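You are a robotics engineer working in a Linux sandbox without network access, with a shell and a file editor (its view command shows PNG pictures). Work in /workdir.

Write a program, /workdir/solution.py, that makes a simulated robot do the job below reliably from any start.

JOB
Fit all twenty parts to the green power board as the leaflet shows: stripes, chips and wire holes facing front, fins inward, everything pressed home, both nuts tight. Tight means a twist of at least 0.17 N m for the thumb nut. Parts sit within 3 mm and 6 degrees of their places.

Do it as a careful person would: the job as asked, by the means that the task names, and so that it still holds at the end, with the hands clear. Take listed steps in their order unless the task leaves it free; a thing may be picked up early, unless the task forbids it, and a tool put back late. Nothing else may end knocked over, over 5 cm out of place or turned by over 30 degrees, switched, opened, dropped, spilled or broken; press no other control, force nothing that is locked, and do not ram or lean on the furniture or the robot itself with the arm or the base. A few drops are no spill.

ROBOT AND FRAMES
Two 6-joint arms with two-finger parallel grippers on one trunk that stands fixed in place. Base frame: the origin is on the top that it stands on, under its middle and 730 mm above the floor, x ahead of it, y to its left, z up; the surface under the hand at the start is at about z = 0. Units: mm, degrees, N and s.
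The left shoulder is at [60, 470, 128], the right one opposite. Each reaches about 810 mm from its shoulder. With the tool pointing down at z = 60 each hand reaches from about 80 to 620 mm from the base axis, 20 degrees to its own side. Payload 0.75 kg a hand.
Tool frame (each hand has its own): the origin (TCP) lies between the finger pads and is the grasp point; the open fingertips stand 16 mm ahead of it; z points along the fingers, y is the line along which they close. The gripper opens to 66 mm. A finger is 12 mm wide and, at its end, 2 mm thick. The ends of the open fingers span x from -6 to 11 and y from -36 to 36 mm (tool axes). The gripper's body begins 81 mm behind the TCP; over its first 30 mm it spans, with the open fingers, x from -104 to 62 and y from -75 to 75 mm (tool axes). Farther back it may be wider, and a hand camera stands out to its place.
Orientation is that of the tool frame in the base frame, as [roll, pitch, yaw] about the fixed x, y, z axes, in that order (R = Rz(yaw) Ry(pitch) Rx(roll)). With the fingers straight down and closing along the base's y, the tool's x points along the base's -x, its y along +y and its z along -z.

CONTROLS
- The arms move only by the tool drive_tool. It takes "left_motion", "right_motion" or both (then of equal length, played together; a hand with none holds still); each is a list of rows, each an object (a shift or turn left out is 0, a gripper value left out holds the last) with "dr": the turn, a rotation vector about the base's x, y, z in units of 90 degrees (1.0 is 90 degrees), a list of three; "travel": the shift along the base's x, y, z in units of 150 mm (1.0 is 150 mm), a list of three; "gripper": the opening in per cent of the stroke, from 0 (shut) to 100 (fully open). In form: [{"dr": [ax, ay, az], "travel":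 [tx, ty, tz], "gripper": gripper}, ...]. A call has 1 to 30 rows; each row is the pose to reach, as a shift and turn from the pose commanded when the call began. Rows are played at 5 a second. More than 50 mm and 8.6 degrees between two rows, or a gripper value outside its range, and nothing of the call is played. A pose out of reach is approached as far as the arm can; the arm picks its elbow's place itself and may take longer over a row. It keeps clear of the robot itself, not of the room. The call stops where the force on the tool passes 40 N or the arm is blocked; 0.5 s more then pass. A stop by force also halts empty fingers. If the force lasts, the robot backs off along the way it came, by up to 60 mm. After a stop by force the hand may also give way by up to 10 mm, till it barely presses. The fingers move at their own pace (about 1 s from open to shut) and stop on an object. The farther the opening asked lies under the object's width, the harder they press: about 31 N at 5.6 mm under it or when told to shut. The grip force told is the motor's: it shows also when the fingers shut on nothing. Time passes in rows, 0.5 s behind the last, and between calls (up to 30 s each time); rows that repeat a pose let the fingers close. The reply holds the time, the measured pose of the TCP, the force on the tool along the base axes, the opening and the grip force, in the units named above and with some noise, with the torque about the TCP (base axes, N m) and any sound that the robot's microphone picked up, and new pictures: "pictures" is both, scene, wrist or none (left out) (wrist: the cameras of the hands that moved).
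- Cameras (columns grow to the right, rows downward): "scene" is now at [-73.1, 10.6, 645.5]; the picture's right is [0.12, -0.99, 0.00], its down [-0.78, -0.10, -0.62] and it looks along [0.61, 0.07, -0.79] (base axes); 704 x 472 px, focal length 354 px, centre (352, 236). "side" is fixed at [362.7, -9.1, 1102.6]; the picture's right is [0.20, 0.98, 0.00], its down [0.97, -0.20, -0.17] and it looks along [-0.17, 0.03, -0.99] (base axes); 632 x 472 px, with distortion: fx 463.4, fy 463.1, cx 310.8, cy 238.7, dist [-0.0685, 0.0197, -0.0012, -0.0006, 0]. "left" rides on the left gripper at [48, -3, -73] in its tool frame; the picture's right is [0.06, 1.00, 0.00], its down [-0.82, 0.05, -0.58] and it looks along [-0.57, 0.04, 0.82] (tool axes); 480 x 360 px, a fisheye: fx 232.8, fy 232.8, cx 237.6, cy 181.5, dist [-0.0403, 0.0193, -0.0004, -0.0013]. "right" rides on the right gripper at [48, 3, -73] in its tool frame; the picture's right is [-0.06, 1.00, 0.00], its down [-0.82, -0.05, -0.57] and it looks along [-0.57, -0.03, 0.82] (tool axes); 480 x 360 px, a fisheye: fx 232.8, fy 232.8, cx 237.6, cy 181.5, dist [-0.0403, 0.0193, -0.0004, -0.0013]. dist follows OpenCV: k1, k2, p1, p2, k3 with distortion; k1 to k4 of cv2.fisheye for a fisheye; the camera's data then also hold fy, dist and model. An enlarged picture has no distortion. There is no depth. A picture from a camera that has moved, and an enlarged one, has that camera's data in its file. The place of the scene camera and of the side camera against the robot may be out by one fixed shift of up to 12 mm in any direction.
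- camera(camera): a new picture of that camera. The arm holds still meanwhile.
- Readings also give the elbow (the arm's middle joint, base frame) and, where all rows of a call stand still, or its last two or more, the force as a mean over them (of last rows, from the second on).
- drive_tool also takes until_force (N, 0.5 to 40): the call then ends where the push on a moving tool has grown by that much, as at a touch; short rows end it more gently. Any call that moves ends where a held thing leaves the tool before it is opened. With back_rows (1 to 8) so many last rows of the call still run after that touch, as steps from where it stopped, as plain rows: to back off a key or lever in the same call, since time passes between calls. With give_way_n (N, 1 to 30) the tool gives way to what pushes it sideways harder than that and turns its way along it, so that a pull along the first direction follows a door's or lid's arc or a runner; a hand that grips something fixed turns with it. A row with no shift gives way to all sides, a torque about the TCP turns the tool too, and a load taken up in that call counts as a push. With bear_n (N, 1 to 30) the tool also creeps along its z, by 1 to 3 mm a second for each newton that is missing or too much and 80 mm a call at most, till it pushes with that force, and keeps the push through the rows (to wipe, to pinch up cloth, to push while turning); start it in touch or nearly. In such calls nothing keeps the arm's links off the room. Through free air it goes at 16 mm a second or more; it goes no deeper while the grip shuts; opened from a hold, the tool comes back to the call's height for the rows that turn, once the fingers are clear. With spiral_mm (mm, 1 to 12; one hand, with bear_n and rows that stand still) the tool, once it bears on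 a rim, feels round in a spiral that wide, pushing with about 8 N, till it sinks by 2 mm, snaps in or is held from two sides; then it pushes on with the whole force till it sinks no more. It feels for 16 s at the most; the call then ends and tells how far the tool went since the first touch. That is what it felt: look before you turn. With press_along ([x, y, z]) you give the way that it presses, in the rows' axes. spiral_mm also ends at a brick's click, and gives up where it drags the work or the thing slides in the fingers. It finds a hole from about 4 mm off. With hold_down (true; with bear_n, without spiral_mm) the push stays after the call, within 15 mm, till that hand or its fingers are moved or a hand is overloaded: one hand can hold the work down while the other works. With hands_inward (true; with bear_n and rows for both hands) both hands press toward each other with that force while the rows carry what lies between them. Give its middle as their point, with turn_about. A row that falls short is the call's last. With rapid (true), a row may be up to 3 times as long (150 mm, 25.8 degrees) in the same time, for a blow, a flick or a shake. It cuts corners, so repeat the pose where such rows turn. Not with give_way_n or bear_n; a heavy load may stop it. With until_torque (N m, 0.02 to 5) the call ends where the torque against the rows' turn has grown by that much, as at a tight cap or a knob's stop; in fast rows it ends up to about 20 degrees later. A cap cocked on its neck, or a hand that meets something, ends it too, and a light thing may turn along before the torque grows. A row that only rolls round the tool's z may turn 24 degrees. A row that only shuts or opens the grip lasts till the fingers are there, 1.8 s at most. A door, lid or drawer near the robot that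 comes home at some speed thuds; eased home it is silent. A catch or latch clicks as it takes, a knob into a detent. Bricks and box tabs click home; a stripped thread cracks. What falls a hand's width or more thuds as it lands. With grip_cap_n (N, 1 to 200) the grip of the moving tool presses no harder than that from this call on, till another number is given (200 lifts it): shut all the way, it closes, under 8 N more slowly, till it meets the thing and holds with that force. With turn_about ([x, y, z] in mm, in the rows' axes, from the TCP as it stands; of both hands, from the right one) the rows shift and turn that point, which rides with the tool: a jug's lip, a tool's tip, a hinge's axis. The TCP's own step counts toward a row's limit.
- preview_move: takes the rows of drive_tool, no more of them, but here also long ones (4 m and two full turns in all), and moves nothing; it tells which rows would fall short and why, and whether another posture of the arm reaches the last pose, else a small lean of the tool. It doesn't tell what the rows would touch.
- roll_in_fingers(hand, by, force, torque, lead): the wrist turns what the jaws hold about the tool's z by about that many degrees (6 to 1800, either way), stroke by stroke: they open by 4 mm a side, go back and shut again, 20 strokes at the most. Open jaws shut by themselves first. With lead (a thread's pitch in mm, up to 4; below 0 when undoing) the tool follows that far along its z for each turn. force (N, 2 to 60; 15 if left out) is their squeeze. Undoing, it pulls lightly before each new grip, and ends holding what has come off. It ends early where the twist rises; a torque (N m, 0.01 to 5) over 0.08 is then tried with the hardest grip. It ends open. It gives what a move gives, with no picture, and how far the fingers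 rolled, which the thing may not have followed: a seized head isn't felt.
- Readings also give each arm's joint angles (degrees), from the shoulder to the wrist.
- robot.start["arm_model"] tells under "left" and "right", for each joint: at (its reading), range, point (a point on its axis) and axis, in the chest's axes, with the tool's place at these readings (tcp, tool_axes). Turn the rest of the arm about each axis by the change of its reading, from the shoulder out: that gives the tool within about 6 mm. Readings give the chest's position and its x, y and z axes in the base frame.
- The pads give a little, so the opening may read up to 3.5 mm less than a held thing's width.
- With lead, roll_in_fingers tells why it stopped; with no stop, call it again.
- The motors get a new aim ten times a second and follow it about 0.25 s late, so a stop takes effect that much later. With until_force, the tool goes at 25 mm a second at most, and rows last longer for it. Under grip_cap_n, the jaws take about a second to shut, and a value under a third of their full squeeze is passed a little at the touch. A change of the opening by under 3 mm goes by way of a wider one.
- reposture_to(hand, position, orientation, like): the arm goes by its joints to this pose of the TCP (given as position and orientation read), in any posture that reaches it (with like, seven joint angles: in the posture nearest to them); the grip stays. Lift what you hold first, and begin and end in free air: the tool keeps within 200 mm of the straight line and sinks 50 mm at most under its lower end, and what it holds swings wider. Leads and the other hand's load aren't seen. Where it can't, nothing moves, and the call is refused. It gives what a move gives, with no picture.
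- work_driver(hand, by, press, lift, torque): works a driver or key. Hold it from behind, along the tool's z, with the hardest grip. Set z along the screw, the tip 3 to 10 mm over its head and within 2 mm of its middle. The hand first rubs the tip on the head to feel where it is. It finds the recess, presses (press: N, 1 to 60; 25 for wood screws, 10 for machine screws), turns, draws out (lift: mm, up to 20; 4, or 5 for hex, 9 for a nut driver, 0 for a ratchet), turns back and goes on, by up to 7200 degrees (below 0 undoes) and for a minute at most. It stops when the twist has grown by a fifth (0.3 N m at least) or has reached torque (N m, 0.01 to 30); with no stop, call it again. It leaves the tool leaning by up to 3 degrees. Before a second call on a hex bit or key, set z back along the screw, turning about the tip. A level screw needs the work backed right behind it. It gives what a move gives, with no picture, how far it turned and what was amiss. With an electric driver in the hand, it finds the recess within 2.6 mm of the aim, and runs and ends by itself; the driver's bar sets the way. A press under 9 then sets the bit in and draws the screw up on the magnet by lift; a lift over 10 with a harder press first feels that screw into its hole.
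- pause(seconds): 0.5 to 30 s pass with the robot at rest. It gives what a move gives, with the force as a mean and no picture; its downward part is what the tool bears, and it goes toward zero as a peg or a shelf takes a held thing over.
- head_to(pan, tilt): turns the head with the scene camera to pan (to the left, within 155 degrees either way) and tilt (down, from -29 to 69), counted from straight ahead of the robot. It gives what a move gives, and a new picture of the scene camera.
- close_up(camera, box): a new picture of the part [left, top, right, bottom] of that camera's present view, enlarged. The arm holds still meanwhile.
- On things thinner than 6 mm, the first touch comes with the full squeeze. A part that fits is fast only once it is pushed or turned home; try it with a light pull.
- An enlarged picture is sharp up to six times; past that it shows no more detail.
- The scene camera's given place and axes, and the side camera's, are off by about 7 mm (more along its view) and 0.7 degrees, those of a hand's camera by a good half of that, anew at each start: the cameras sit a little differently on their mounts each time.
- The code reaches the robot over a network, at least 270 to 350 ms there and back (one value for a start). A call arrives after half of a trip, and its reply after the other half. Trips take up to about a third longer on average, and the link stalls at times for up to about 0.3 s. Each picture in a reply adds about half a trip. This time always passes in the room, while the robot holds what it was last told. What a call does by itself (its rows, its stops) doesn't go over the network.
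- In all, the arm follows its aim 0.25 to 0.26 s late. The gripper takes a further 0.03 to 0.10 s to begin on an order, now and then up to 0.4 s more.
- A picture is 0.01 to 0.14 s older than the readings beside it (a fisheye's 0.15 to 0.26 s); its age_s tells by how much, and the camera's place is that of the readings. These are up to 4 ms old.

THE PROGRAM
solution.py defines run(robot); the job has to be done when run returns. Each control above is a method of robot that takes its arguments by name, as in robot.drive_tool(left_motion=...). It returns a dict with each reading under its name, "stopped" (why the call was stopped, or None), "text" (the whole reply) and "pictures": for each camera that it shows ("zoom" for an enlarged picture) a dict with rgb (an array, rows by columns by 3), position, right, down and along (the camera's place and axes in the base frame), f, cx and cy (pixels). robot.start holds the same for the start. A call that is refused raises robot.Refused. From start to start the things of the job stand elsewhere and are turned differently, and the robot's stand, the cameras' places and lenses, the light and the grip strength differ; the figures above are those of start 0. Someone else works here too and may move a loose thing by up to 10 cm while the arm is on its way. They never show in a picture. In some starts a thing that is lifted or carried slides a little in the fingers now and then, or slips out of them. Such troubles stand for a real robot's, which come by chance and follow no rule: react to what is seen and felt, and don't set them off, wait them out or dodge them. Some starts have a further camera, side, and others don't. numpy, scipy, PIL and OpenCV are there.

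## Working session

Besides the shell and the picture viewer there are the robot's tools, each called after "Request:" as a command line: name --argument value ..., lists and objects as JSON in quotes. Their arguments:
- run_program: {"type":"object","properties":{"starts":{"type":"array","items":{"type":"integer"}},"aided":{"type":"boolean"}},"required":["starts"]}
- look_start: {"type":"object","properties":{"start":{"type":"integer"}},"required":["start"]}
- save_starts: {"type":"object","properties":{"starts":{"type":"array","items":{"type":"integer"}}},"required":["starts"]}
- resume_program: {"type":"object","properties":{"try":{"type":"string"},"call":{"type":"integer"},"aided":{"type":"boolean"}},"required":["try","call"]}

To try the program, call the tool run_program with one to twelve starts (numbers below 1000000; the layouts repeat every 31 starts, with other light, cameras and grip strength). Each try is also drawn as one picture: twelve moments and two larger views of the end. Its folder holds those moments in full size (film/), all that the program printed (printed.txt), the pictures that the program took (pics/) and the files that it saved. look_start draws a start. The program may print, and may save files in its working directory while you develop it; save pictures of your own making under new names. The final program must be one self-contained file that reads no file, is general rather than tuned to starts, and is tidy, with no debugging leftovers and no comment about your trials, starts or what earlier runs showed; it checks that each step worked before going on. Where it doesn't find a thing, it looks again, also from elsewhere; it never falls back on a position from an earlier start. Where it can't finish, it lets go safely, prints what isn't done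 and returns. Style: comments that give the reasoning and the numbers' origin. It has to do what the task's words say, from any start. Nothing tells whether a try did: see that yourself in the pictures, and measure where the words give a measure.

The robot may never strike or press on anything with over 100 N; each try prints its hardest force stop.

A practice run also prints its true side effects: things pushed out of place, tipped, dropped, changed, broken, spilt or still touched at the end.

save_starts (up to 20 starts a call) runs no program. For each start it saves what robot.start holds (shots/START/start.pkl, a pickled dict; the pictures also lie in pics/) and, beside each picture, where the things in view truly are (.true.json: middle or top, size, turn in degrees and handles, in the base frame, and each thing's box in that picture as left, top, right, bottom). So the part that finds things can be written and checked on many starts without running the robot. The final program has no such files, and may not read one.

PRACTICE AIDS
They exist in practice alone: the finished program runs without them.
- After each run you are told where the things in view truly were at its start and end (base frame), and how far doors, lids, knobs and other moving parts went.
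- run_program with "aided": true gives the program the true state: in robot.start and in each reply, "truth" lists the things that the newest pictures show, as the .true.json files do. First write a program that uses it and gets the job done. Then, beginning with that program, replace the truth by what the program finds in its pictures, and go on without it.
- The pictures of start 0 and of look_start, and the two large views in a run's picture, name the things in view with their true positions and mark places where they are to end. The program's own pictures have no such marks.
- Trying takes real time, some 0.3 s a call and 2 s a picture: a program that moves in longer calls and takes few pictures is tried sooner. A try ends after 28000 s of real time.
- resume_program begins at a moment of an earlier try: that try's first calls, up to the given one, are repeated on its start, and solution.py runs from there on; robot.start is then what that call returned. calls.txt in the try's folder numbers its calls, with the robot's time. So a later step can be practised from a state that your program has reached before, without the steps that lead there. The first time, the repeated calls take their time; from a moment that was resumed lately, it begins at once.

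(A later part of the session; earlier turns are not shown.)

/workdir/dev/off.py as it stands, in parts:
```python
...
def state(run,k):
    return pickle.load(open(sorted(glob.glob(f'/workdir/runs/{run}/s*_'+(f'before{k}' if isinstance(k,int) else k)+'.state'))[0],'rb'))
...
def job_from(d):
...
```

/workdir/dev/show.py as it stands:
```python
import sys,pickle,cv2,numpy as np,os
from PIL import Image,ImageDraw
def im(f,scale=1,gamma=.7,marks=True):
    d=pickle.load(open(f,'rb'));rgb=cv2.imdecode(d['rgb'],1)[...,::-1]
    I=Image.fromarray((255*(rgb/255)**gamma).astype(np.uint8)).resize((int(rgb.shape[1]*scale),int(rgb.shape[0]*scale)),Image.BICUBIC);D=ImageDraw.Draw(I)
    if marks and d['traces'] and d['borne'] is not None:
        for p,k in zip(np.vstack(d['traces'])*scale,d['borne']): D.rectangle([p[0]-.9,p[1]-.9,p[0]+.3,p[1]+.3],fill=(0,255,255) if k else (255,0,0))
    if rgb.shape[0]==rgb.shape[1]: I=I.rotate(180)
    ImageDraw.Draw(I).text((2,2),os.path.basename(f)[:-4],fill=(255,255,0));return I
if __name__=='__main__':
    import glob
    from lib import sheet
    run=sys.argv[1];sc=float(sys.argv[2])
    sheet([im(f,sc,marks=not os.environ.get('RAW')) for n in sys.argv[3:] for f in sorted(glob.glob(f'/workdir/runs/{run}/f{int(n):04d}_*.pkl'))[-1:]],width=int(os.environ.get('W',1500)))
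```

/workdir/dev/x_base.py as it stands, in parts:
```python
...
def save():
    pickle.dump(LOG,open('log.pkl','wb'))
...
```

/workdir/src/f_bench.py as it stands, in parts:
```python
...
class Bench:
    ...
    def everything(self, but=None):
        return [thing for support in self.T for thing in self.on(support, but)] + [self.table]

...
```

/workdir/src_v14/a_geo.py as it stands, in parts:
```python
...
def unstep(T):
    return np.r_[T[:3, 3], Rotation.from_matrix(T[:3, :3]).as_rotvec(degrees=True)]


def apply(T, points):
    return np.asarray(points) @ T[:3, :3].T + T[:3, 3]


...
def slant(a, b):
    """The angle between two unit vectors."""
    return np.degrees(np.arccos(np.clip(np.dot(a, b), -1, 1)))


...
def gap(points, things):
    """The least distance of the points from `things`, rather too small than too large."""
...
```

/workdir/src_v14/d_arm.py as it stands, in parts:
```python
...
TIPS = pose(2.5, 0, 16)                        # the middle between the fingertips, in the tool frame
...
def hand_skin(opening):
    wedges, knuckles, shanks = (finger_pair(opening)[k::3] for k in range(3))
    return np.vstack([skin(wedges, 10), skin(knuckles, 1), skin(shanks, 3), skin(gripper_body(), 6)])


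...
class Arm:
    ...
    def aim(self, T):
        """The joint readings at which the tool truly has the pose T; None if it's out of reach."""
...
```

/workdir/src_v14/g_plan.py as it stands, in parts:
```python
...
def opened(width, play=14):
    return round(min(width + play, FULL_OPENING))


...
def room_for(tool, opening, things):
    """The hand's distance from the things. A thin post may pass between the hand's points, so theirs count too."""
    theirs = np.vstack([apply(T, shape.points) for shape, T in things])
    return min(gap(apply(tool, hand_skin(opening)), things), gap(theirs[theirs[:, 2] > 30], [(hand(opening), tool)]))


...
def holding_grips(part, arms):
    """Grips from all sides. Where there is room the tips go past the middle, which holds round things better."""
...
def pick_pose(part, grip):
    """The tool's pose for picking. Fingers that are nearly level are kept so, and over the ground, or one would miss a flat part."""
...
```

```bash
cd /workdir && sed -n 330,645p src/h_job.py; cat src/i_run.py
```

```text
            arm.grip(grip.opening)
            raise Trouble('its mat came along')

    def mat_stayed(self, arm, part):
        """The mats are light: a part that binds in its hole takes its mat along."""
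        view = arm.view()
        fit = Fit(view, self.bench.on(part.side), arm.carried(arm.tool()), pose(*part.T[:3, 3]), [2.5, 2.5, 2, 0.7, 0.7, 1])
        dbg_fit('stayed', fit, view)  #DBG
        return fit.quality > 0.5 and norm(fit.step[:3]) < 8 and norm(fit.step[3:]) < 3.5

    def sight_offer(self, part, giver, taker, T, doubt):
        """Where the taker sees the offered part. The giver's fingers help to find it, but they bend."""
        cover, middle = taker.carried(taker.tool()), pose(*apply(T, part.shape.middle))
        for doubt in (doubt, 2.3 * doubt):
            view = taker.view(apply(inv(taker.tool()), corners(part.shape, T, 5 + 3 * doubt)))
            rough = Fit(view, giver.carried(T @ inv(giver.held[1])), cover, middle, [doubt] * 3 + [1.3 + doubt / 4] * 3)
            others, offered = giver.carried(rough.move @ T @ inv(giver.held[1]))
            fit = Fit(view, [offered], [others] + cover, rough.move @ middle, [1.2, 1.2, 1.2, 1.5, 1.5, 1.5])
            dbg_fit('meet', rough, view, np.r_[fit.quality, fit.step])  #DBG
            if fit.quality > 0.6 and rough.quality > 0.35 or rough.quality > 0.6:
                return fit.move @ rough.move @ T
        raise Trouble('the other hand does not see it')

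    def hand_over(self, part, giver, grip):
        taker, tips = grip.arm, TIPS[:3, 3]
        T = meeting(part, [(giver, inv(giver.held[1])), (taker, grip.pose)])
        if T is None:
            raise Trouble('the hands cannot meet')
        self.rise(giver)
        giver.meets = True
        giver.swing(T @ inv(giver.held[1]))
        self.measure_hold(giver, part, [], [1.5, 0.8, 3, 1.5, 3, 1.5])
        T = giver.tool() @ giver.held[1]
        over = -apply(inv(grip.pose @ TIPS), part.shape.points)[:, 2].min()
        taker.grip(grip.opening)
        taker.swing(T @ grip.pose @ pose(z=-over - 40))
        taker.meets = True
        # Neither arm has bearings in this posture, so the taker goes by what it sees of the part and the other's fingers.
        T = self.sight_offer(part, giver, taker, T, 8)
        for back, doubt in ((over + 8, 2.5), (7, 1.5)):
            taker.home_in(T @ grip.pose @ pose(z=-back), tips, 3, 3, 2)
            T = self.sight_offer(part, giver, taker, T, doubt)
        taker.home_in(T @ grip.pose, tips, 1.5)
        giver.check_hold()
        self.shut_on(taker, part, T, grip)
        giver.held = None
        giver.grip(opened(giver.get('opening')))
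        self.park(giver)
        self.measure_hold(taker, part, [], [2, 1, 2, 3, 3, 3])

    def fetch(self, part):
        """Gives the arm that then holds the part ready for fitting."""
        if part.state == 'stray': dbg_state('stray%d' % self.bench.parts.index(part), self)  #DBG
        route = self.choose_route(part)
        for grip in filter(None, reversed(route)):
            self.call_up(grip.arm)
        self.pick(part, route[0])
        if not route[-1]:
            self.rise(route[0].arm)
            self.measure_hold(route[0].arm, part, [], [2, 1, 3, 3, 3, 3])
            raise Trouble('it has to be gripped anew')
        for held, grip in zip(route, route[1:]):
            self.hand_over(part, held.arm, grip)
        return route[-1].arm

    def lay_down(self, arm):
        """Puts what the hand holds on the bare table, if possible on a side that it rests on."""
        (shape, held), things = arm.held, self.bench.everything()
        spots = [pose(x, y, 0, yaw) for x, y in self.bench.bare() if y * arm.sense < 0 for yaw in range(0, 360, 30)]
        ways = [way @ inv(held) for way, rests in ways_to_lie(shape) if rests and slant((way @ inv(held))[:3, 2], (0, 0, -1)) < 48]

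        def cost(T):
            T = raised(T, 3 - self.lowest(arm, T))
            return (strain(arm, T, opened(arm.get('opening')), things) + 0.05 * slant(T[:3, 2], (0, 0, -1))
                    - 0.3 * gap(apply(T @ held, shape.points), things[:-1]))

        T = min((spot @ way for spot in spots for way in ways or [DOWN]), key=cost)
        self.travel(arm, raised(T, 12 - self.lowest(arm, T)))
        arm.move(raised(T, 1 - self.lowest(arm, T)), pace=5, free=False)
        arm.held = None
        arm.grip(opened(arm.get('opening')))


class Fitting(Fetching):
    """Putting a part into its place."""

    def sight_place(self, arm, part, doubt):
        self.bearings(arm, 'board', self.bench.place(part))
        return self.measure_hold(arm, part, self.bench.on('board'), doubt)

    def turn_round(self, arm, part, double):
        """Takes it that the held part is this double of what it seemed, and offers it to its place that way."""
        arm.held = (part.shape, arm.held[1] @ double)
        note('  TURNED ROUND')  #DBG
        if strain(arm, self.over_place(arm, part, 0), opened(arm.get('opening'), 8), self.bench.on('board')) == np.inf:
            raise Trouble('it is held the wrong way round')
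        self.travel(arm, self.over_place(arm, part, part.travel + 24))

    def over_place(self, arm, part, height):
        """The tool's pose that holds the part so high over its place."""
        return raised(self.bench.place(part), height) @ inv(arm.held[1])

    def height(self, arm, part):
        return (inv(self.bench.place(part)) @ arm.tool() @ arm.held[1])[2, 3]

    def sink(self, arm, part):
        """Lowers the part step by step till it is home or stands on something. Gives its height then."""
        height = self.height(arm, part)
        while True:
            goal = max(height - 7, part.stop - 1)
            arm.move(self.over_place(arm, part, goal), pace=5, free=False)
            before, height = height, self.height(arm, part)
            note('    sink', unstep(inv(self.bench.place(part)) @ arm.tool() @ arm.held[1]), arm.get('force'))  #DBG
            if height < part.stop + 1 or before - height < 2 or height - goal > 4:
                return height

    def snapped(self):
        """A part snaps as it goes home, and pops if it is pulled out again."""
        return self.link.heard.rfind('snap') > self.link.heard.rfind('pop')

    def press_home(self, arm, part):
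        """Presses a part that has found its holes. A clip takes 12 to 15 N, other parts next to nothing."""
        home = raised(arm.tool(), min(0, part.stop - self.height(arm, part)))
        for force in (12, 18, 25) if part.snaps else (6, 14):
            if not self.snapped():
                arm.press(home, force, arm.held[1][:3, 3])
                note('    pressed', force, self.height(arm, part), arm.get('mean force'), self.link.heard)  #DBG
            if self.snapped() or not part.snaps:
                # The fingers may hide too much of it. Then their depth has to tell, till they have let go.
                deep = force > 10 and self.height(arm, part) < part.stop + 1
                arm.slacken()
                if self.snapped() or self.sits(arm, part, part.stop, deep):
                    return True
        return False

    def insert(self, arm, part):
        self.link.heard = ''
        self.travel(arm, self.over_place(arm, part, part.travel + 24))
        upright = [turn for turn in part.doubles if turn[2, 2] > 0.99]
        if part.strayed and upright:
            view, tool = self.sight_place(arm, part, [1.5, 0.8, 3, 1.5, 3, 1.5]), arm.tool()
            poses = [tool @ arm.held[1] @ turn for turn in (np.eye(4), *upright)]
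            if best := likeliest(view, part.shape, poses, self.bench.on('board') + view.cover):
                self.turn_round(arm, part, upright[best - 1])
        for count, spiral in enumerate((3, 4, 5, 4)):
            # What tells the two ways round apart may be hidden, as the relay's pins are.
            if count == 2 and part.strayed and part.keyed:
                self.turn_round(arm, part, pose(yaw=180))
            self.sight_place(arm, part, [1.5, 0.8, 3, 1.5, 3, 1.5])
            arm.home_in(self.over_place(arm, part, part.travel + 8), arm.held[1][:3, 3], 2, 3)
            self.sight_place(arm, part, [0.7, 0.5, 1.5, 1, 1.5, 1])
            arm.home_in(self.over_place(arm, part, part.travel + 4), arm.held[1][:3, 3], 0.8, 3, 4)
            if self.sink(arm, part) > part.travel - 2.5 and not self.snapped():
                arm.drive([arm.command] * 3, bear_n=15 if part.snaps else 9, spiral_mm=spiral, press_along=[0, 0, -1])
                note('    SPIRAL', self.height(arm, part))  #DBG
                if not self.snapped() and part.stop + 4 < self.height(arm, part) < part.travel - 2:
                    self.sink(arm, part)
            if (self.snapped() or self.height(arm, part) < part.travel - 1.5) and self.press_home(arm, part):
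                arm.held, part.T, part.state = None, raised(self.bench.place(part), part.stop), 'set'
                return
            note('    RETRY')  #DBG
            arm.move(raised(arm.tool(), part.travel + 12 - self.height(arm, part)), pace=6, free=False)
        raise Trouble('it would not go in')

    def stroke(self, arm, friction):
        """Turns the gripped nut as far as the wrist goes. Tells whether it became tight."""
        start, twists = arm.tool()[:2, 3], [0.0]
        while arm.rolled() < ROLL - 8:
            if twists[-1] < 0.08 and not arm.roll(ROLL - arm.rolled(), until_torque=0.15)['stopped']:
                friction.append(float(arm.get('ft_torque')[2]))
                break
            # A stop may have other causes, so the twist is read while the nut is turned on slowly.
            arm.roll(6, pace=3)
            twists.append(arm.get('ft_torque')[2] - np.clip(np.median(friction or [0.08]), 0.03, 0.12))
            note('    twist %.2f' % twists[-1], np.round(friction, 2), arm.rolled(), arm.get('opening'), norm(arm.tool()[:2, 3] - start))  #DBG
            if min(twists[-2:]) > TIGHT - 0.04 and twists[-1] + twists[-2] > 2 * TIGHT:
                return True
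            # Fingers that slip on the nut soon slide off it.
            if twists[-1] < max(twists) - 0.07 or norm(arm.tool()[:2, 3] - start) > 4:
                break
        return False

    def screw(self, arm, part):
        """Runs the nut down with strokes of the wrist. The robot's own rolling wanders off so low a nut."""
        place, axis, friction = self.bench.place(part), (0, 0, TIPS[2, 3]), []
        height = part.T[2, 3] - place[2, 3]

        def around_nut():
            """The nut has to lie on the wrist's axis, which passes a little beside the fingertips' middle."""
            return pose(*apply(place, (0, 0, height + 6)), yaw_of(arm.tool() @ DOWN)) @ DOWN @ pose(z=-axis[2])

        for _ in range(18):
            if arm.get('opening') > 28:
                arm.home_in(around_nut(), axis, 1.2, 2, 4)
                arm.grip(0)
            if not 18 < arm.get('opening') < 26:
                raise Trouble('the fingers did not get the nut')
            if height > part.stop - 1.5:
                arm.press(arm.tool(), 3, axis)            # till the thread has caught, the nut only lies on its post
            else:
                arm.slacken()
            tight = self.stroke(arm, friction)
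            arm.slacken(opening=36)
            if not tight:
                if norm(arm.miss(around_nut(), axis)[:2]) > 3:
                    arm.home_in(around_nut(), axis, 2, 4)
                arm.roll(-ROLL - arm.rolled())
            off = self.seat(arm, part, height)
            if off is None or norm(off[:2]) > 2.5:
                raise Trouble('the nut is not on its post')
            height = off[2]
            note('    nut at %.2f' % height, tight)  #DBG
            if tight and height < 1.8:
                return
        raise Trouble('the nut would not screw down')

    def let_go(self, arm, part):
        if arm.get('gripper_force') > 5:
            arm.grip(arm.get('opening') + 9)
        over = self.bench.place(part)[2, 3] + part.top + 12 - (arm.tool() @ TIPS)[2, 3]
        arm.move(raised(arm.tool(), over), pace=10, free=False)
        if not self.sits(arm, part):
            raise Trouble('it does not sit right')


class Job(Fitting):
    def prepare(self):
        for attempt, tilt in enumerate((56, 50, 62)):
            try:
                for arm in self.arms.values():
                    self.park(arm)
                    arm.measure_mount()
                return self.bench.survey(tilt)
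            except SETBACKS:
                if attempt == 2:
                    raise

    def free_hands(self):
        """Lets go of everything, so that nothing falls, and lifts the hands clear."""
        for arm in sorted(self.arms.values(), key=lambda arm: bool(arm.held)):
            if arm.held:
                self.lay_down(arm)
            elif arm.get('gripper_force') > 5 and arm.get('opening') > 0.3:
                arm.slacken(opening=arm.get('opening') + 9)
            self.park(arm)

    def attempt(self, part):
        """Fits a part from whatever state it is in."""
        if part.state == 'lost':
            self.free_hands()
            self.locate(part)
        if part.state == 'set':
            arm = self.return_to(part)
        else:
            arm = self.fetch(part)
            self.insert(arm, part)
        if part.stop:
            self.screw(arm, part)
        self.let_go(arm, part)
        part.T, part.state = self.bench.place(part), 'fitted'

    def return_to(self, part):
        """Brings an open hand back over a part that is in its place already. Gives the arm."""
        grips = fitting_grips(part, self.arms.values(), self.bench)
        if not grips:
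            raise Trouble('no grip reaches it')
        arm, tool = grips[0].arm, part.T @ grips[0].pose
        self.call_up(arm)
        self.travel(arm, raised(tool, part.top + 12), max(grips[0].opening, 36))
        self.bearings(arm, 'board', part.T)
        return arm

    def complete(self, part):
        troubles = []
        while len(troubles) < 14 and sum(isinstance(trouble, Missing) for trouble in troubles) < 3:
            try:
                return self.attempt(part)
            except SETBACKS as trouble:
                if not isinstance(trouble, Trouble): import traceback; print(traceback.format_exc()[-700:])  #DBG
                note('TROUBLE', part.name, trouble); print('TROUBLE', DBG.n, part.name, trouble)  #DBG
                troubles.append(trouble)
                part.state = 'stray' if isinstance(trouble, Mistaken) else 'lost'
                if 'bearings' in str(trouble):
                    for arm in self.arms.values():
                        arm.fixes = arm.fixes[:1]
        raise Trouble(f'{part.name}: {troubles[-1]}')

    def inspect(self):
        """Looks over the board for parts that have left their places. What the head doubts, a hand looks at."""
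        bench = self.bench
        for arm in self.arms.values():
            self.park(arm)
        view = bench.view(corners(bench.shapes['board'], bench.T['board'], 10))
        for part in bench.parts:
            if part.state == 'fitted':
                fit = Fit(view, [(part.shape, part.T)], bench.on('board', part), part.T, [0.7, 0.7, 1, 2, 2, 2])
                if fit.quality < 0.62 or norm(fit.step[:3]) > 2.5:
                    dbg_fit('inspect', fit, view); note('DOUBTED', part.name)  #DBG
                    part.state = 'lost'
                    with contextlib.suppress(*SETBACKS):
                        if self.sits(self.hover(part.T[:3, 3], CLEAR + 22), part):
                            part.state = 'fitted'

    def undone(self):
        return [part for part in self.bench.parts if part.state != 'fitted']

    def assemble(self):
        """Fits the parts in their order. One that has fallen may have knocked others out."""
        for _ in range(30):
            if not self.undone():
                return
            part = self.undone()[0]
            dbg_state('before%d' % self.bench.parts.index(part), self)  #DBG
            self.complete(part)
            if part.strayed or not self.undone():
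                self.inspect()
def run(robot):
    job = Job(robot)
    try:
        job.prepare()
        DBG.views = True  #DBG
        job.assemble()
    except SETBACKS as trouble:
        print('Stopped:', trouble)
    for _ in range(3):
        with contextlib.suppress(*SETBACKS):
            job.free_hands()
            break
    dbg_end(job)  #DBG
    if job.undone():
        print('Not fitted:', ', '.join(part.name for part in job.undone()))
    else:
        print('All twenty parts are fitted.')
```

```bash
cd /workdir && cat dev/t52.py; echo ------; cat dev/dbg52.py; echo -----; grep -n "TROUBLE\|FOUND\|GRIP" runs/047_start85/log.txt | tail -20 | cut -c1-160; ls runs/047_start85 | head -30; ls runs/047_start85/pics | tail -8
```

```text
from off import *
import time
job=job_from(state('042_start52','stray10')); b=job.bench; part=b.parts[10]; arms=list(job.arms.values())
t=time.time()
for r in itertools.islice(routes(part,arms,b),5): print([g and (g.arm.side,round(g.cost,1),g.width) for g in r], round(time.time()-t,1))
# reach of hover points
for x in (450,500,530):
    print(x,[ (y, job.arms['left'].aim(job.arms['left'].within_reach(pose(x,y,130)@DOWN)) is not None) for y in (0,30,60,100)])
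------
from off import *
job=job_from(state('042_start52','stray10')); b=job.bench; part=b.parts[10]; arms=list(job.arms.values())
things=b.everything(part)
holds=holding_grips(part,arms); out=[]
for g in holds:
    tool=pick_pose(part,g); tilt=slant(tool[:3,2],(0,0,-1))
    if tilt>80 or g.arm.aim(tool) is None: continue
    out.append((round(min(room_for(tool,opened(g.width,p),things) for p in (8,2)),1), g.arm.side, g.width, unstep(g.pose@TIPS).round().astype(int).tolist(), 'tilt %.0f'%tilt, round(strain(g.arm,tool,opened(g.width,8),things),1)))
for o in sorted(out,key=lambda o:-o[0])[:14]: print(o)
-----
723:426 780s FOUND rear heat sink stray [481.38  11.33  11.15  74.52  -0.12 162.59]
724:426 780s TROUBLE rear heat sink no grip reaches it
737:443 832s FOUND rear heat sink stray [479.93  11.05  10.71  85.32   0.34 156.63]
738:443 832s TROUBLE rear heat sink no grip reaches it
751:460 890s FOUND rear heat sink stray [481.32  11.3   10.99  75.21  -0.07 162.33]
752:460 890s TROUBLE rear heat sink no grip reaches it
765:477 950s FOUND rear heat sink stray [481.12  11.39  10.79  75.98  -0.05 161.86]
766:477 950s TROUBLE rear heat sink no grip reaches it
779:494 1009s FOUND rear heat sink stray [481.28  11.26  10.97  75.4    0.03 162.08]
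780:494 1009s TROUBLE rear heat sink no grip reaches it
793:511 1060s FOUND rear heat sink stray [481.37  11.34  10.98  74.92   0.02 162.38]
794:511 1060s TROUBLE rear heat sink no grip reaches it
807:528 1118s FOUND rear heat sink stray [481.3   11.32  10.91  75.31  -0.03 162.17]
808:528 1118s TROUBLE rear heat sink no grip reaches it
821:545 1176s FOUND rear heat sink stray [481.35  11.35  11.1   74.78  -0.2  162.51]
822:545 1176s TROUBLE rear heat sink no grip reaches it
835:562 1238s FOUND rear heat sink stray [481.13  11.05  10.44  77.29  -0.13 161.08]
836:562 1238s TROUBLE rear heat sink no grip reaches it
849:579 1298s FOUND rear heat sink stray [481.26  11.45  11.18  74.55  -0.48 162.79]
850:579 1298s TROUBLE rear heat sink no grip reaches it
calls.txt
f0004_mount.pkl
f0006_mount.pkl
f0010_mount.pkl
f0012_mount.pkl
f0015_search.pkl
f0017_search.pkl
f0019_search.pkl
f0026_bearings.pkl
f0028_bearings.pkl
f0031_bearings.pkl
f0031_part.pkl
f0033_bearings.pkl
f0033_part.pkl
f0037_stayed.pkl
f0041_bearings.pkl
f0042_part.pkl
f0046_bearings.pkl
f0047_part.pkl
f0056_bearings.pkl
f0056_part.pkl
f0059_bearings.pkl
f0059_part.pkl
f0063_bearings.pkl
f0063_part.pkl
f0065_bearings.pkl
f0065_part.pkl
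f0069_stayed.pkl
f0073_bearings.pkl
f0074_part.pkl
635_zoom.json
635_zoom.png
637_zoom.json
637_zoom.png
638_zoom.json
638_zoom.png
640_zoom.json
640_zoom.png
```

```bash
cd /workdir/dev && sed -e "s/042_start52','stray10'/047_start85','stray9'/; s/parts\[10\]/parts[9]/" dbg52.py > dbg85.py && python dbg85.py; cat multi.py | head -30; ls ../runs/047_start85/pics | awk -F_ '$1>=420 && $1<=428' | grep png
```

```text
(np.float64(-7.1), 'left', 41.6, [3, 19, 21, 42, -101, -101], 'tilt 58', inf)
(np.float64(-7.3), 'left', 41.6, [-2, -23, 21, -62, -80, 80], 'tilt 42', inf)
(np.float64(-7.3), 'right', 41.6, [-2, -23, 21, -62, -80, 80], 'tilt 42', inf)
(np.float64(-8.0), 'left', 41.6, [0, -22, 21, -62, -80, 80], 'tilt 42', inf)
(np.float64(-8.0), 'right', 41.6, [0, -22, 21, -62, -80, 80], 'tilt 42', inf)
(np.float64(-8.2), 'left', 41.6, [0, 0, 21, -69, -69, 69], 'tilt 40', inf)
(np.float64(-8.2), 'right', 41.6, [0, 0, 21, -69, -69, 69], 'tilt 40', inf)
(np.float64(-8.5), 'left', 41.6, [0, 22, 21, 42, -101, -101], 'tilt 58', inf)
(np.float64(-8.6), 'left', 41.6, [4, -37, 21, -76, -58, 58], 'tilt 42', inf)
(np.float64(-8.6), 'left', 41.6, [4, 0, 21, -69, -69, 69], 'tilt 40', inf)
(np.float64(-8.6), 'right', 41.6, [4, 0, 21, -69, -69, 69], 'tilt 40', inf)
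(np.float64(-9.2), 'left', 41.6, [4, -21, 21, 76, -58, -58], 'tilt 42', inf)
(np.float64(-9.2), 'right', 41.6, [4, -21, 21, 76, -58, -58], 'tilt 42', inf)
(np.float64(-9.3), 'left', 41.6, [4, -21, 21, -62, -80, 80], 'tilt 42', inf)
"""multi.py scale run:n,n,... run:n ...  (r suffix on n = raw)"""
import sys,glob,os
from show import im
from lib import sheet
sc=float(sys.argv[1]); out=[]
for a in sys.argv[2:]:
    run,ns=a.split(':'); r,s=run.split('_')
    for n in ns.split(','):
        for f in sorted(glob.glob(f'/workdir/runs/{r}_start{s}/f{int(n.rstrip("r")):04d}_*.pkl'))[-1:]: out.append(im(f,sc,marks=not n.endswith('r')))
sheet(out,width=int(os.environ.get('W',1500)))
421_zoom.png
422_zoom.png
425_zoom.png
426_zoom.png
427_zoom.png
428_zoom.png
```

```bash
cd /workdir && cat src/e_kit.py | sed -n 1,112p; grep -n "def heat_sink" -A18 src/c_models.py
```

```text
# ------------------------------------------------------------------------------------------------
# The twenty parts, in the leaflet's order
# ------------------------------------------------------------------------------------------------

def pinch(width, turn, z, x=0.0, y=0.0):
    """A width between the fingers and where it is: the middle, with y the line along which they close."""
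    return width, pose(x, y, z, turn)


def upright_pinch(width, z, y=0.0):
    """A pinch from the part's top to its bottom."""
    return width, pose(0, y, z, roll=90)


def grip_at(frame, lean):
    """The tool's pose for a pinch. Leaning towards its camera, the hand reaches farther."""
    return frame @ pose(pitch=-lean) @ DOWN @ inv(TIPS)


class Part:
    """One part and how it is handled.

    side     the side of its mat
    rest     its pose on its mat, as the kit is packed
    place    its pose on the board
    pinches  where it is held for fitting, the best first; low, since it can pivot between the fingers
    holds    where else it can be held, to pick it up as it lies or to hand it over
    twins    turns that leave it the same thing
    doubles  turns after which it only looks much the same
    travel   how far it goes down from the first touch to its place
    snaps    whether it is heard to snap in
    keyed    whether it only goes home the right way round
    binds    whether it tends to bind in its mat
    stop     how far over its place it comes to rest when pressed: a nut is screwed down the rest
    plain    how plainly its edges show between the fingers: the fuse lies in their shade, and its caps mirror
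    """

    def __init__(self, name, solids, side, rest, place, pinches, holds, twins=(), doubles=(),
                 travel=6.0, snaps=False, keyed=False, binds=False, stop=0.0, plain=1.0):
        self.name, self.shape, self.side, self.rest, self.place = name, Shape(solids), side, rest, place
        self.pinches, self.holds, self.twins, self.doubles = pinches, holds, [np.eye(4), *twins], doubles
        self.travel, self.snaps, self.keyed, self.binds, self.stop = travel, snaps, keyed, binds, stop
        self.top, self.plain = self.shape.points[:, 2].max(), plain
        # It is 'packed' in its mat, 'stray' elsewhere, 'lost', 'held', 'set' at its place or 'fitted'.
        self.state, self.T = 'packed', None
        self.tried = []           # the hand's poses at earlier picks
        self.strayed = False      # once it has, it may be taken for one of its doubles


def kit():
    half = [pose(yaw=180)]
    turns = [pose(yaw=a) for a in range(30, 360, 30)]

    def around(middle, **turn):
        return pose(z=middle) @ pose(**turn) @ pose(z=-middle)

    film = dict(pinches=[pinch(32, 0, 9), pinch(15, 90, 9), pinch(32, 0, 18), pinch(15, 90, 18)], twins=half,
                doubles=[around(12.5, roll=180)],
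                holds=[pinch(32, 0, z) for z in (8, 13, 18)] + [pinch(15, 90, 13, y=y) for y in (-9, 0, 9)])
    sink = dict(pinches=[pinch(24, 90, 24)], doubles=[around(21, **{turn: 180}) for turn in ('roll', 'pitch', 'yaw')],
                holds=[pinch(24, 90, 21, y=y) for y in (-40, 0, 40)] + [upright_pinch(41.6, 21, y) for y in (-36, -22, 0, 22, 36)])
    nut = dict(pinches=[pinch(23, turn, 6) for turn in (135, 90, 0, 45)], twins=turns, doubles=[around(10.6, roll=180)],
               holds=[pinch(23, turn, 11) for turn in range(0, 180, 15)] + [upright_pinch(16, 8)], travel=11.5, stop=4.5)
    cap = dict(pinches=[pinch(30, turn, z) for z in (12, 30) for turn in (90, 60, 120, 30, 150, 0)],
               doubles=turns + [around(22.5, pitch=180) @ pose(yaw=a) for a in range(0, 360, 60)],
               holds=[pinch(30, turn, z) for z in (10, 22, 34) for turn in range(0, 180, 15)], travel=6.5, snaps=True)

    def card(length):
        # It is fitted by its ends. Held by its faces it pivots under a push, and the hand's camera sees it edge on.
        return dict(pinches=[pinch(length, 0, z) for z in (9, 23)], doubles=half, travel=8, snaps=True, keyed=True, binds=True,
                    holds=[pinch(5, 90, 21, x=-1.6), upright_pinch(44, 14)] + [pinch(length, 0, z) for z in (7, 18, 29)])

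    caps = [(-95.3, 0, -11), (-31.4, 180, 31), (32.3, 90, 73), (96.1, 0, 115)]
    return [
        Part('relay', relay(), 'right', pose(-78, -81), pose(28, -109),
             [pinch(30, 0, 8), pinch(20, 90, 8), pinch(30, 0, 15), pinch(20, 90, 15)],
             [pinch(30, 0, z) for z in (7, 11, 15)] + [pinch(20, 90, 11, y=y) for y in (-8, 0, 8)],
             doubles=[around(11, pitch=a) @ pose(yaw=b) for a in (0, 90, 180, 270) for b in (0, 180)][1:], keyed=True),
        Part('small transformer', small_transformer(), 'right', pose(-12, -84.5), pose(-12, -16),
             [pinch(27, 0, 11), pinch(24, 90, 11), pinch(27, 0, 18)],
             [pinch(27, 0, 12), pinch(27, 0, 19), pinch(24, 90, 14)], half),
        Part('right film capacitor', film_capacitor(), 'left', pose(-37, 25.5), pose(-22, 42), **film),
        Part('left film capacitor', film_capacitor(), 'left', pose(-37, 94.6), pose(-22, 100), **film),
        Part('terminal block', terminal_block(), 'right', pose(-78, -4), pose(-80, -118, 10),
             [pinch(24, 0, 5), pinch(14, 90, 5), pinch(24, 0, 11)],
             [pinch(24, 0, z) for z in (5, 10)] + [pinch(14, 90, 8, y=y) for y in (-6, 0, 6)],
             doubles=half, travel=8, snaps=True, keyed=True),
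        Part('fuse', fuse(), 'right', pose(-78, 77, 12), pose(-82, -64, 9.2), [pinch(9.6, 90, -4)],
             [(10, pose(y=y, pitch=a) @ pose(yaw=90)) for y in (-13, 0, 13) for a in range(0, 180, 30)],
             [pose(pitch=a) @ pose(yaw=b) for a in range(0, 360, 10) for b in (0, 180)][1:], travel=7, snaps=True, plain=0.72),
        Part('ring choke', choke(), 'right', pose(66, -52, yaw=-90), pose(74, -109), [pinch(18, 90, 10), pinch(36, 0, 20)],
             [(36, pose(z=22, roll=a)) for a in (-20, 0, 20)] + [upright_pinch(40, 20)]
             + [pinch(18, 90, z, y=y) for y, z in ((0, 10), (0, 34), (-12, 22), (12, 22))], half),
        Part('large transformer', large_transformer(), 'right', pose(66, 36), pose(62, -36), [pinch(41.5, 90, 21), pinch(54, 0, 24)],
             [pinch(41.5, 90, 24, y=y) for y in (-7, 0, 7)] + [pinch(54, 0, z) for z in (16, 24, 32)], half),
        Part('fan', fan(), 'left', pose(93, -71, yaw=-90), pose(50, 125), [pinch(50, 90, 24), pinch(15, 0, 28)],
             [pinch(50, 90, z) for z in (13, 25, 37)] + [pinch(15, 0, 25)] + [upright_pinch(50, 25)],
             [around(25, pitch=a) @ pose(yaw=b) for a in (0, 90, 180, 270) for b in (0, 180)][1:], travel=17.5),
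        Part('rear heat sink', heat_sink(), 'left', pose(21.2, 65.5), pose(74, 60), **sink),
        Part('front heat sink', heat_sink(), 'left', pose(21.2, -65.5), pose(26, 60, yaw=180), **sink),
        Part('clamp bar', clamp_bar(), 'left', pose(93, 50), pose(50, 60, 42), [pinch(40, 90, 2.5)],
             [pinch(40, 90, 4.5, y=y) for y in (-25, 0, 25)] + [upright_pinch(9, 4.5, y) for y in (-18, 0, 18)],
             [around(4.5, roll=a) @ pose(yaw=b) for a in (0, 180) for b in (0, 180)][1:], travel=20.5),
        Part('right thumb nut', thumb_nut(), 'left', pose(-37, -99), pose(50, 30, 51), **nut),
        Part('left thumb nut', thumb_nut(), 'left', pose(-37, -39), pose(50, 90, 51), **nut),
        *[Part(f'striped capacitor {k + 1}', striped_capacitor(), 'left', pose(-98, y, yaw=yaw), pose(-70, to), **cap)
          for k, (y, yaw, to) in enumerate(caps)],
        Part('red card', plug_in_card(RED, 19.8, 15, (-4.9, 10.8)), 'right', pose(-14, -12.2, yaw=180), pose(-47, -94, 10),
             **card(39.6)),
        Part('blue card', plug_in_card(BLUE, 25.8, 21, (-6.3, 14.1)), 'right', pose(-10.4, 72.2), pose(-14, -100, 10),
             **card(51.6)),
    ]
69:def heat_sink():
70-    """Nine fins towards -x, with shade between their tips; the two transistors sit on the back."""
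71-    half, h, thick = 45, 41.75, 1.6
72-    lows = np.linspace(0.25, h - thick, 9)
73-    return [box((6, 12), half, (lows[0], h), STEEL, 0.3), box((-11, 6), half - 0.3, (1, 41), SHADE, traced=False),
74-            *[box((-12, 6 if k in (0, 8) else -11), half, (z, z + thick), STEEL) for k, z in enumerate(lows)],
75-            *[box((12, 17), (k * 14, k * 30), (12, 33.8), BLACK, 0.6) for k in (-1, 1)], *pins('sink')]
76-
77-
78-def fan():
79-    return [box(25, 7.5, (0, 50), BLACK), *[disc(0, 0, 7.5, 9, WHITE).moved(pose(0, 0, 25, roll=r)) for r in (-90, 90)]]
80-
81-
82-def clamp_bar():
83-    return [box(20, 46, (0, 9), BROWN), *[disc(0, y, 9, 3, HOLE) for y in (-30, 30)]]
84-
85-
86-def thumb_nut():
87-    return [turned([(11.5, 5.5), (11.5, 15.2), (10.9, 15.8)], BLACK), turned([(7, 0), (7, 5.5)], BLACK),
```

```bash
cd /workdir && python - <<'E'
from PIL import Image
ims=[Image.open(f'runs/047_start85/pics/{n}_zoom.png') for n in (421,422,425,426)]
print([i.size for i in ims])
W=1400; s=Image.new('RGB',(W,1000))
for k,i in enumerate(ims):
    i=i.copy(); i.thumbnail((700,500)); s.paste(i,((k%2)*700,(k//2)*500))
s.save('tmp/m.png')
E
```

```text
[(480, 480), (480, 480), (704, 472), (704, 472)]
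```

View /workdir/tmp/m.png

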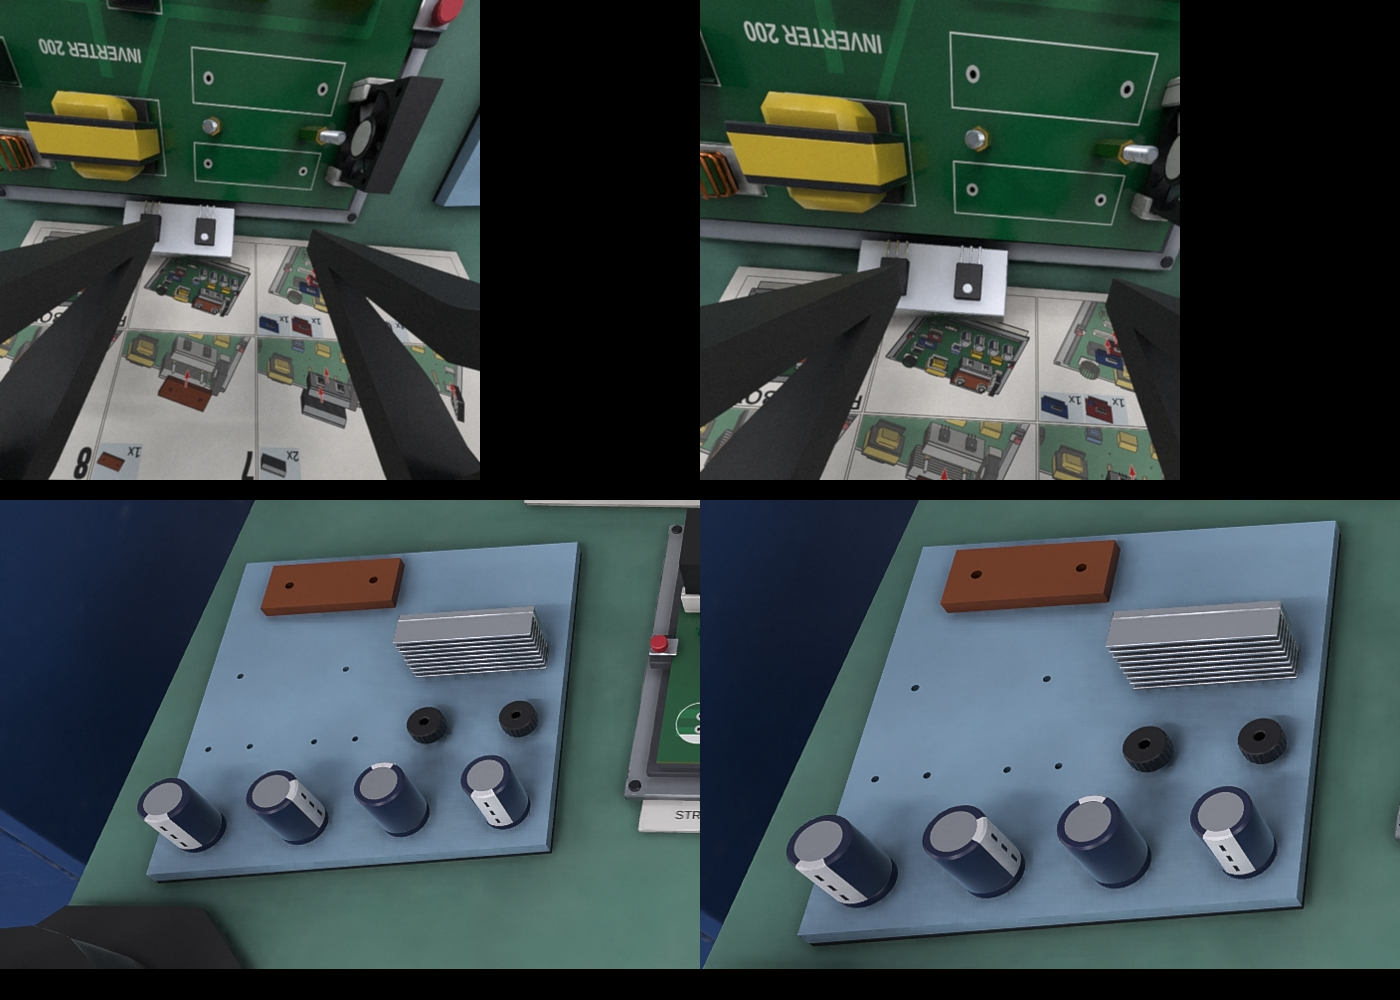

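```bash
cd /workdir/dev && cat > dbg85b.py <<'E'
from off import *
job=job_from(state('047_start85','stray9')); b=job.bench; part=b.parts[9]; arms=list(job.arms.values())
things=b.everything(part)
print(len(things), 'board', unstep(b.T['board']).round(1))
P=apply(part.T,part.shape.points); print('part box',P.min(0).round(),P.max(0).round())
holds=holding_grips(part,arms); out=[]
for g in holds:
    if g.arm.side!='left': continue
    tool=pick_pose(part,g); tilt=slant(tool[:3,2],(0,0,-1))
    if tilt>62 or g.arm.aim(tool) is None: continue
    rs=[room_for(tool,opened(g.width,6),[t]) if (apply(t[1],t[0].points)[:,2]>30).any() else gap(apply(tool,hand_skin(opened(g.width,6))),[t]) for t in things]
    k=np.argsort(rs)[:3]
    out.append((round(min(rs),1), g.width, 'tilt %.0f'%tilt, (tool@TIPS)[:3,3].round(), tool[:3,1].round(2), [(int(i),round(float(rs[i]),1)) for i in k]))
for o in sorted(out,key=lambda o:-o[0])[:10]: print(o)
for i,t in enumerate(things):
    P=apply(t[1],t[0].points); 
    if i<4 or i>len(things)-3: print(i,P.min(0).round(),P.max(0).round())
E
python dbg85b.py; cat ../src/f_bench.py | sed -n 1,121p
```

```text
23 board [367.   11.5  22.    0.    0.   -0.7]
part box [473. -34.   1.] [522.  57.  47.]
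(np.float64(-6.5), 41.6, 'tilt 58', array([495.,  -8.,  26.]), array([ 0.77, -0.01,  0.64]), [(0, -6.5), (22, -2.3), (9, 2.9)])
(np.float64(-7.3), 41.6, 'tilt 42', array([499.,  34.,  22.]), array([-0.77,  0.01, -0.64]), [(0, -7.3), (8, -5.2), (22, 5.9)])
(np.float64(-7.5), 41.6, 'tilt 40', array([497.,  11.,  24.]), array([-0.77,  0.01, -0.64]), [(8, -7.5), (0, -5.3), (9, 8.4)])
(np.float64(-7.6), 41.6, 'tilt 42', array([498.,  33.,  24.]), array([-0.77,  0.01, -0.64]), [(0, -7.6), (8, -5.3), (22, 7.4)])
(np.float64(-7.8), 41.6, 'tilt 42', array([495.,  32.,  27.]), array([-0.77,  0.01, -0.64]), [(0, -7.8), (8, -7.4), (22, 10.4)])
(np.float64(-7.9), 41.6, 'tilt 40', array([495.,  11.,  27.]), array([-0.77,  0.01, -0.64]), [(8, -7.9), (0, -6.6), (9, 8.4)])
(np.float64(-8.5), 41.6, 'tilt 58', array([497., -11.,  24.]), array([ 0.77, -0.01,  0.64]), [(0, -8.5), (22, -4.4), (8, 3.0)])
(np.float64(-8.6), 41.6, 'tilt 42', array([496.,  48.,  27.]), array([-0.77,  0.01, -0.64]), [(0, -8.6), (9, -8.5), (22, 10.2)])
(np.float64(-9.0), 41.6, 'tilt 42', array([496.,  46.,  27.]), array([ 0.77, -0.01,  0.64]), [(0, -9.0), (8, -3.8), (1, -0.6)])
(np.float64(-9.0), 41.6, 'tilt 40', array([499.,  11.,  22.]), array([-0.77,  0.01, -0.64]), [(8, -9.0), (0, -4.6), (22, 7.1)])
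0 [ 226. -149.    0.] [486. 172.  84.]
1 [ 383. -113.   16.] [404. -83.  44.]
2 [342. -18.  16.] [367.   9.  47.]
3 [338.  38.  16.] [353.  70.  47.]
21 [ 387. -241.    6.] [ 393. -190.   50.]
22 [-110. -600.  -20.] [640. 600. 150.]
# ------------------------------------------------------------------------------------------------
# What stands where. All poses are in one world frame: the base frame as the head's camera sees it,
# levelled on the board.
# ------------------------------------------------------------------------------------------------

BOARD_HEIGHT, MAT_HEIGHT = 22.0, 14.0          # top faces of the board and of the foam, over the table
LEAFLET, LEAFLET_LEAN = 145.0, 0.67            # its foot stands about this far behind the board's middle; it leans 34 degrees back


class Bench:
    """The three supports, that is the board and the left and the right mat, and the parts on them."""

    def __init__(self, link):
        self.link, self.parts = link, kit()
        self.shapes = {'board': Shape(board()), 'left': Shape(mat(125, 122.5)), 'right': Shape(mat(100, 110))}
        self.table = Shape(table()), np.eye(4)
        self.T = {}
        self.head = self.eye = None
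        self.first_views = []     # the table as it was at first

    def place(self, part):
        return self.T['board'] @ part.place

    def usual(self, part):
        """A part's poses in its mat and on the board."""
        return self.T[part.side] @ part.rest, self.place(part)

    def on(self, support, but=None):
        """A support and its parts. The board's own print is a better guide than parts that have play."""
        if support == 'board':
            parts = [(p.shape.blank, p.T) for p in self.parts if p.state == 'fitted' and p is not but]
        else:
            parts = [(p.shape, p.T) for p in self.parts if p.state == 'packed' and p.side == support and p is not but]
        return [(self.shapes[support], self.T[support]), *parts]

    def everything(self, but=None):
        return [thing for support in self.T for thing in self.on(support, but)] + [self.table]

    def nearest(self, point):
        return min(self.T, key=lambda support: norm(self.T[support][:2, 3] - point[:2]))

    def bare(self):
        """Places on the table, in front of the board's jig and beside the mast."""
        return [(self.T['board'][0, 3] - 185, y) for y in (-170, -130, 130, 170)]

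    def ground(self, point):
        """The height of the support or the table under a point."""
        things = [(self.shapes[support], T) for support, T in self.T.items()]
        return max(0.0, 200 - cast(things, np.r_[point[:2], 200], np.array([[0, 0, -1.0]]))[0][0])

    def sunk(self, points):
        """How deep the points lie under the top of the table or of a support, at most."""
        depths = [-points[:, 2]]
        for support, T in self.T.items():
            local, top = apply(inv(T), points), self.shapes[support].solids[0].points.max(0)
            depths.append((top - np.c_[np.abs(local[:, :2]), local[:, 2]]).min(1))
        return np.max(depths)

    def overhang(self, points):
        """How far the points reach into the room where the leaflet may stand."""
        x, y, z = apply(inv(self.T['board']), points).T
        return np.max(x - LEAFLET - LEAFLET_LEAN * (z + BOARD_HEIGHT), where=np.abs(y) < 300, initial=0)

    def view(self, points):
        """An enlarged picture of the head's camera that holds the points."""
        p = apply(inv(self.eye), points)
        pixels = self.head['f'] * p[:, :2] / p[:, 2:] + (self.head['cx'], self.head['cy'])
        return View(self.link.close_up('scene', pixels, self.head['size'], self.head['size'] / 6), self.eye)

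    def overview(self):
        fields = [((90, 560), y) for y in (340, 0, -340)] + [((-70, 130), y) for y in (200, -200)]
        return [self.view([(x, y + side, 0) for x in span for side in (-200, 200)]) for span, y in fields]

    def search(self, things, about, ranges, doubt):
        """The pose of a group of things near the pose `about`. `ranges` are ever wider pairs of shift and turn."""
        def placed(T):
            return [(shape, T @ own) for shape, own in things]

        for reach, turn in ranges:
            view = self.view(corners(things[0][0], about, reach) * (1, 1, 0))
            for _, move in find(view, placed(about), about, reach, range(-turn, turn + 1, 4), 3.0)[:3]:
                T = move @ about
                close = self.view(np.vstack([corners(shape, own, 8) for shape, own in placed(T)]))
                fit = Fit(close, placed(T), [], T, doubt)
                dbg_fit('search', fit, close)  #DBG
                if fit.quality > 0.55:
                    return fit.move @ T
        raise Trouble('the board or a mat is not seen')

    def survey(self, tilt):
        """Finds the supports. The search begins where the arms work best: straight ahead, and in front of each shoulder."""
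        picture = self.link.call('head_to', pan=0, tilt=tilt)['pictures']['scene']
        self.head = {k: picture[k] for k in ('f', 'cx', 'cy')} | {'size': np.array(picture['rgb'].shape[1::-1])}
        self.eye = camera_pose(picture)
        T = self.search([(self.shapes['board'], np.eye(4))], pose(340, 40, BOARD_HEIGHT), ((110, 12), (200, 60)),
                        [3, 3, 10, 1, 1, 2])
        # The head's camera errs mostly along its view, and the board is level at a known height.
        ray = T[:3, 3] - self.eye[:3, 3]
        self.T['board'] = pose(*(T[:3, 3] + ray * (BOARD_HEIGHT - T[2, 3]) / ray[2]), yaw_of(T))
        self.eye = self.T['board'] @ inv(T) @ self.eye
        for side, y in (('left', 385), ('right', -290)):
            self.find_mat(side, pose(330, y, MAT_HEIGHT), ((140, 48), (220, 180)))
        self.first_views = self.overview()
        note('board', {k: unstep(v) for k, v in self.T.items()})  #DBG

    def find_mat(self, side, about, ranges):
        packed = [p for p in self.parts if p.side == side and p.state == 'packed']
        things = [(self.shapes[side], np.eye(4))] + [(p.shape, p.rest) for p in packed]
        T = self.search(things, about, ranges, [3, 3, 0.5, 0.1, 0.1, 3])
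        self.T[side] = pose(*T[:2, 3], MAT_HEIGHT, yaw_of(T))
        for part in packed:
            part.T = self.T[side] @ part.rest

    def sightings(self, part):
        """Places at which the head seems to see a lost part, the plainest first."""
        known = self.everything(part)
        gone = [(p.shape, self.usual(p)[0]) for p in self.parts if p.state != 'packed']
        found = [spot for view, first in zip(self.overview(), self.first_views)
                 for spot in spots(view, part.shape, known, (first, gone), 4)]
        points = [point for _, point in sorted(found, key=lambda spot: -spot[0])]
        return [p for k, p in enumerate(points) if all(norm(p - other) > 20 for other in points[:k])]
```

```bash
cd /workdir && grep -n -i -E "\b(trial|tried|try [0-9]|start [0-9]|starts|run [0-9]|runs|earlier|debug|dbg|todo|truth|open\(|pickle|note\()" solution.py | cut -c1-170; python -m pyflakes solution.py 2>/dev/null | head; sed -n 1,40p solution.py
```

```text
335:def match(slopes, offsets, weights, blur, starts, stiffness, centre):
336:    """Moves each of the steps `starts` to where the edges agree best; gives them and their scores.
341:    steps, count = starts, 0.3
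447:    `before` is an earlier view from the same place and the things that have left it since; it
461:            earlier, gone = before
462:            change = seen - tint(earlier.read(earlier.project(eye + 500 * self.rays).reshape(pixels.shape))).reshape(-1, 3)
684:    """The stripe faces -x and runs over the rim of the top."""
816:# One arm. Its readings lie up to 25 mm and 7 degrees from the truth, but steadily so: the hand's
923:        self.sag, self.sags = USUAL_SAG, []      # as it is now, and (joint angles, sag) at earlier stops
1299:        self.tried = []           # the hand's poses at earlier picks
1592:    repeats = sum(norm(T[:3, 3] - tool[:3, 3]) < 12 and angle_between(T, tool) < 20 for T in part.tried)
1623:    tried = (others[k]._replace(cost=costs[k] + crowding(grip, others[k]))
1625:    return cheapest(itertools.islice((g for g in tried if g.cost < np.inf), 3))
1635:    starts = [[start for start in picks if start.arm is arm][:60] for arm in arms]
1641:    found += [[start, end] for own in starts for start in own for end in partners(start, ends)[:1]]
1644:    for start in (start for own in starts for start in own[:30:2]):
1953:        part.tried.append(tool)
2157:        """Runs the nut down with strokes of the wrist. The robot's own rolling wanders off so low a nut."""
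"""Fits the twenty parts of the power board kit, in the leaflet's order.

The arms' own readings are far too rough for pins in holes, so everything is done by sight:

1. The head finds the board and the two foam mats by fitting models of them to its pictures.
2. Before each pick and each fitting, the hand's camera looks at the mat or the board to learn where
   the hand truly is, and at the part to learn how it lies or how it sits in the fingers.
3. The part is lowered into its holes, pressed home, and looked at once the fingers have let go.
   A nut is run down with strokes of the wrist till the twist is high enough.
4. A part that isn't where it should be, because it was moved or has slipped, is searched for and
   picked up as it lies. If need be it is turned upright by handing it from one hand to the other.
"""

import collections
import contextlib
import functools
import itertools

import cv2
import numpy as np
from scipy.spatial import ConvexHull
from scipy.spatial.distance import cdist
from scipy.spatial.transform import Rotation


# ------------------------------------------------------------------------------------------------
# Poses are 4 x 4 matrices, in millimetres. Angles are in degrees unless a name says otherwise.
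# ------------------------------------------------------------------------------------------------

def pose(x=0.0, y=0.0, z=0.0, yaw=0.0, pitch=0.0, roll=0.0):
    T = np.eye(4)
    T[:3, :3] = Rotation.from_euler('xyz', [roll, pitch, yaw], degrees=True).as_matrix()
    T[:3, 3] = x, y, z
    return T


def step(d):
    """The pose of a shift d[:3] and a rotation vector d[3:]."""
    T = np.eye(4)
    T[:3, :3] = Rotation.from_rotvec(d[3:], degrees=True).as_matrix()
```

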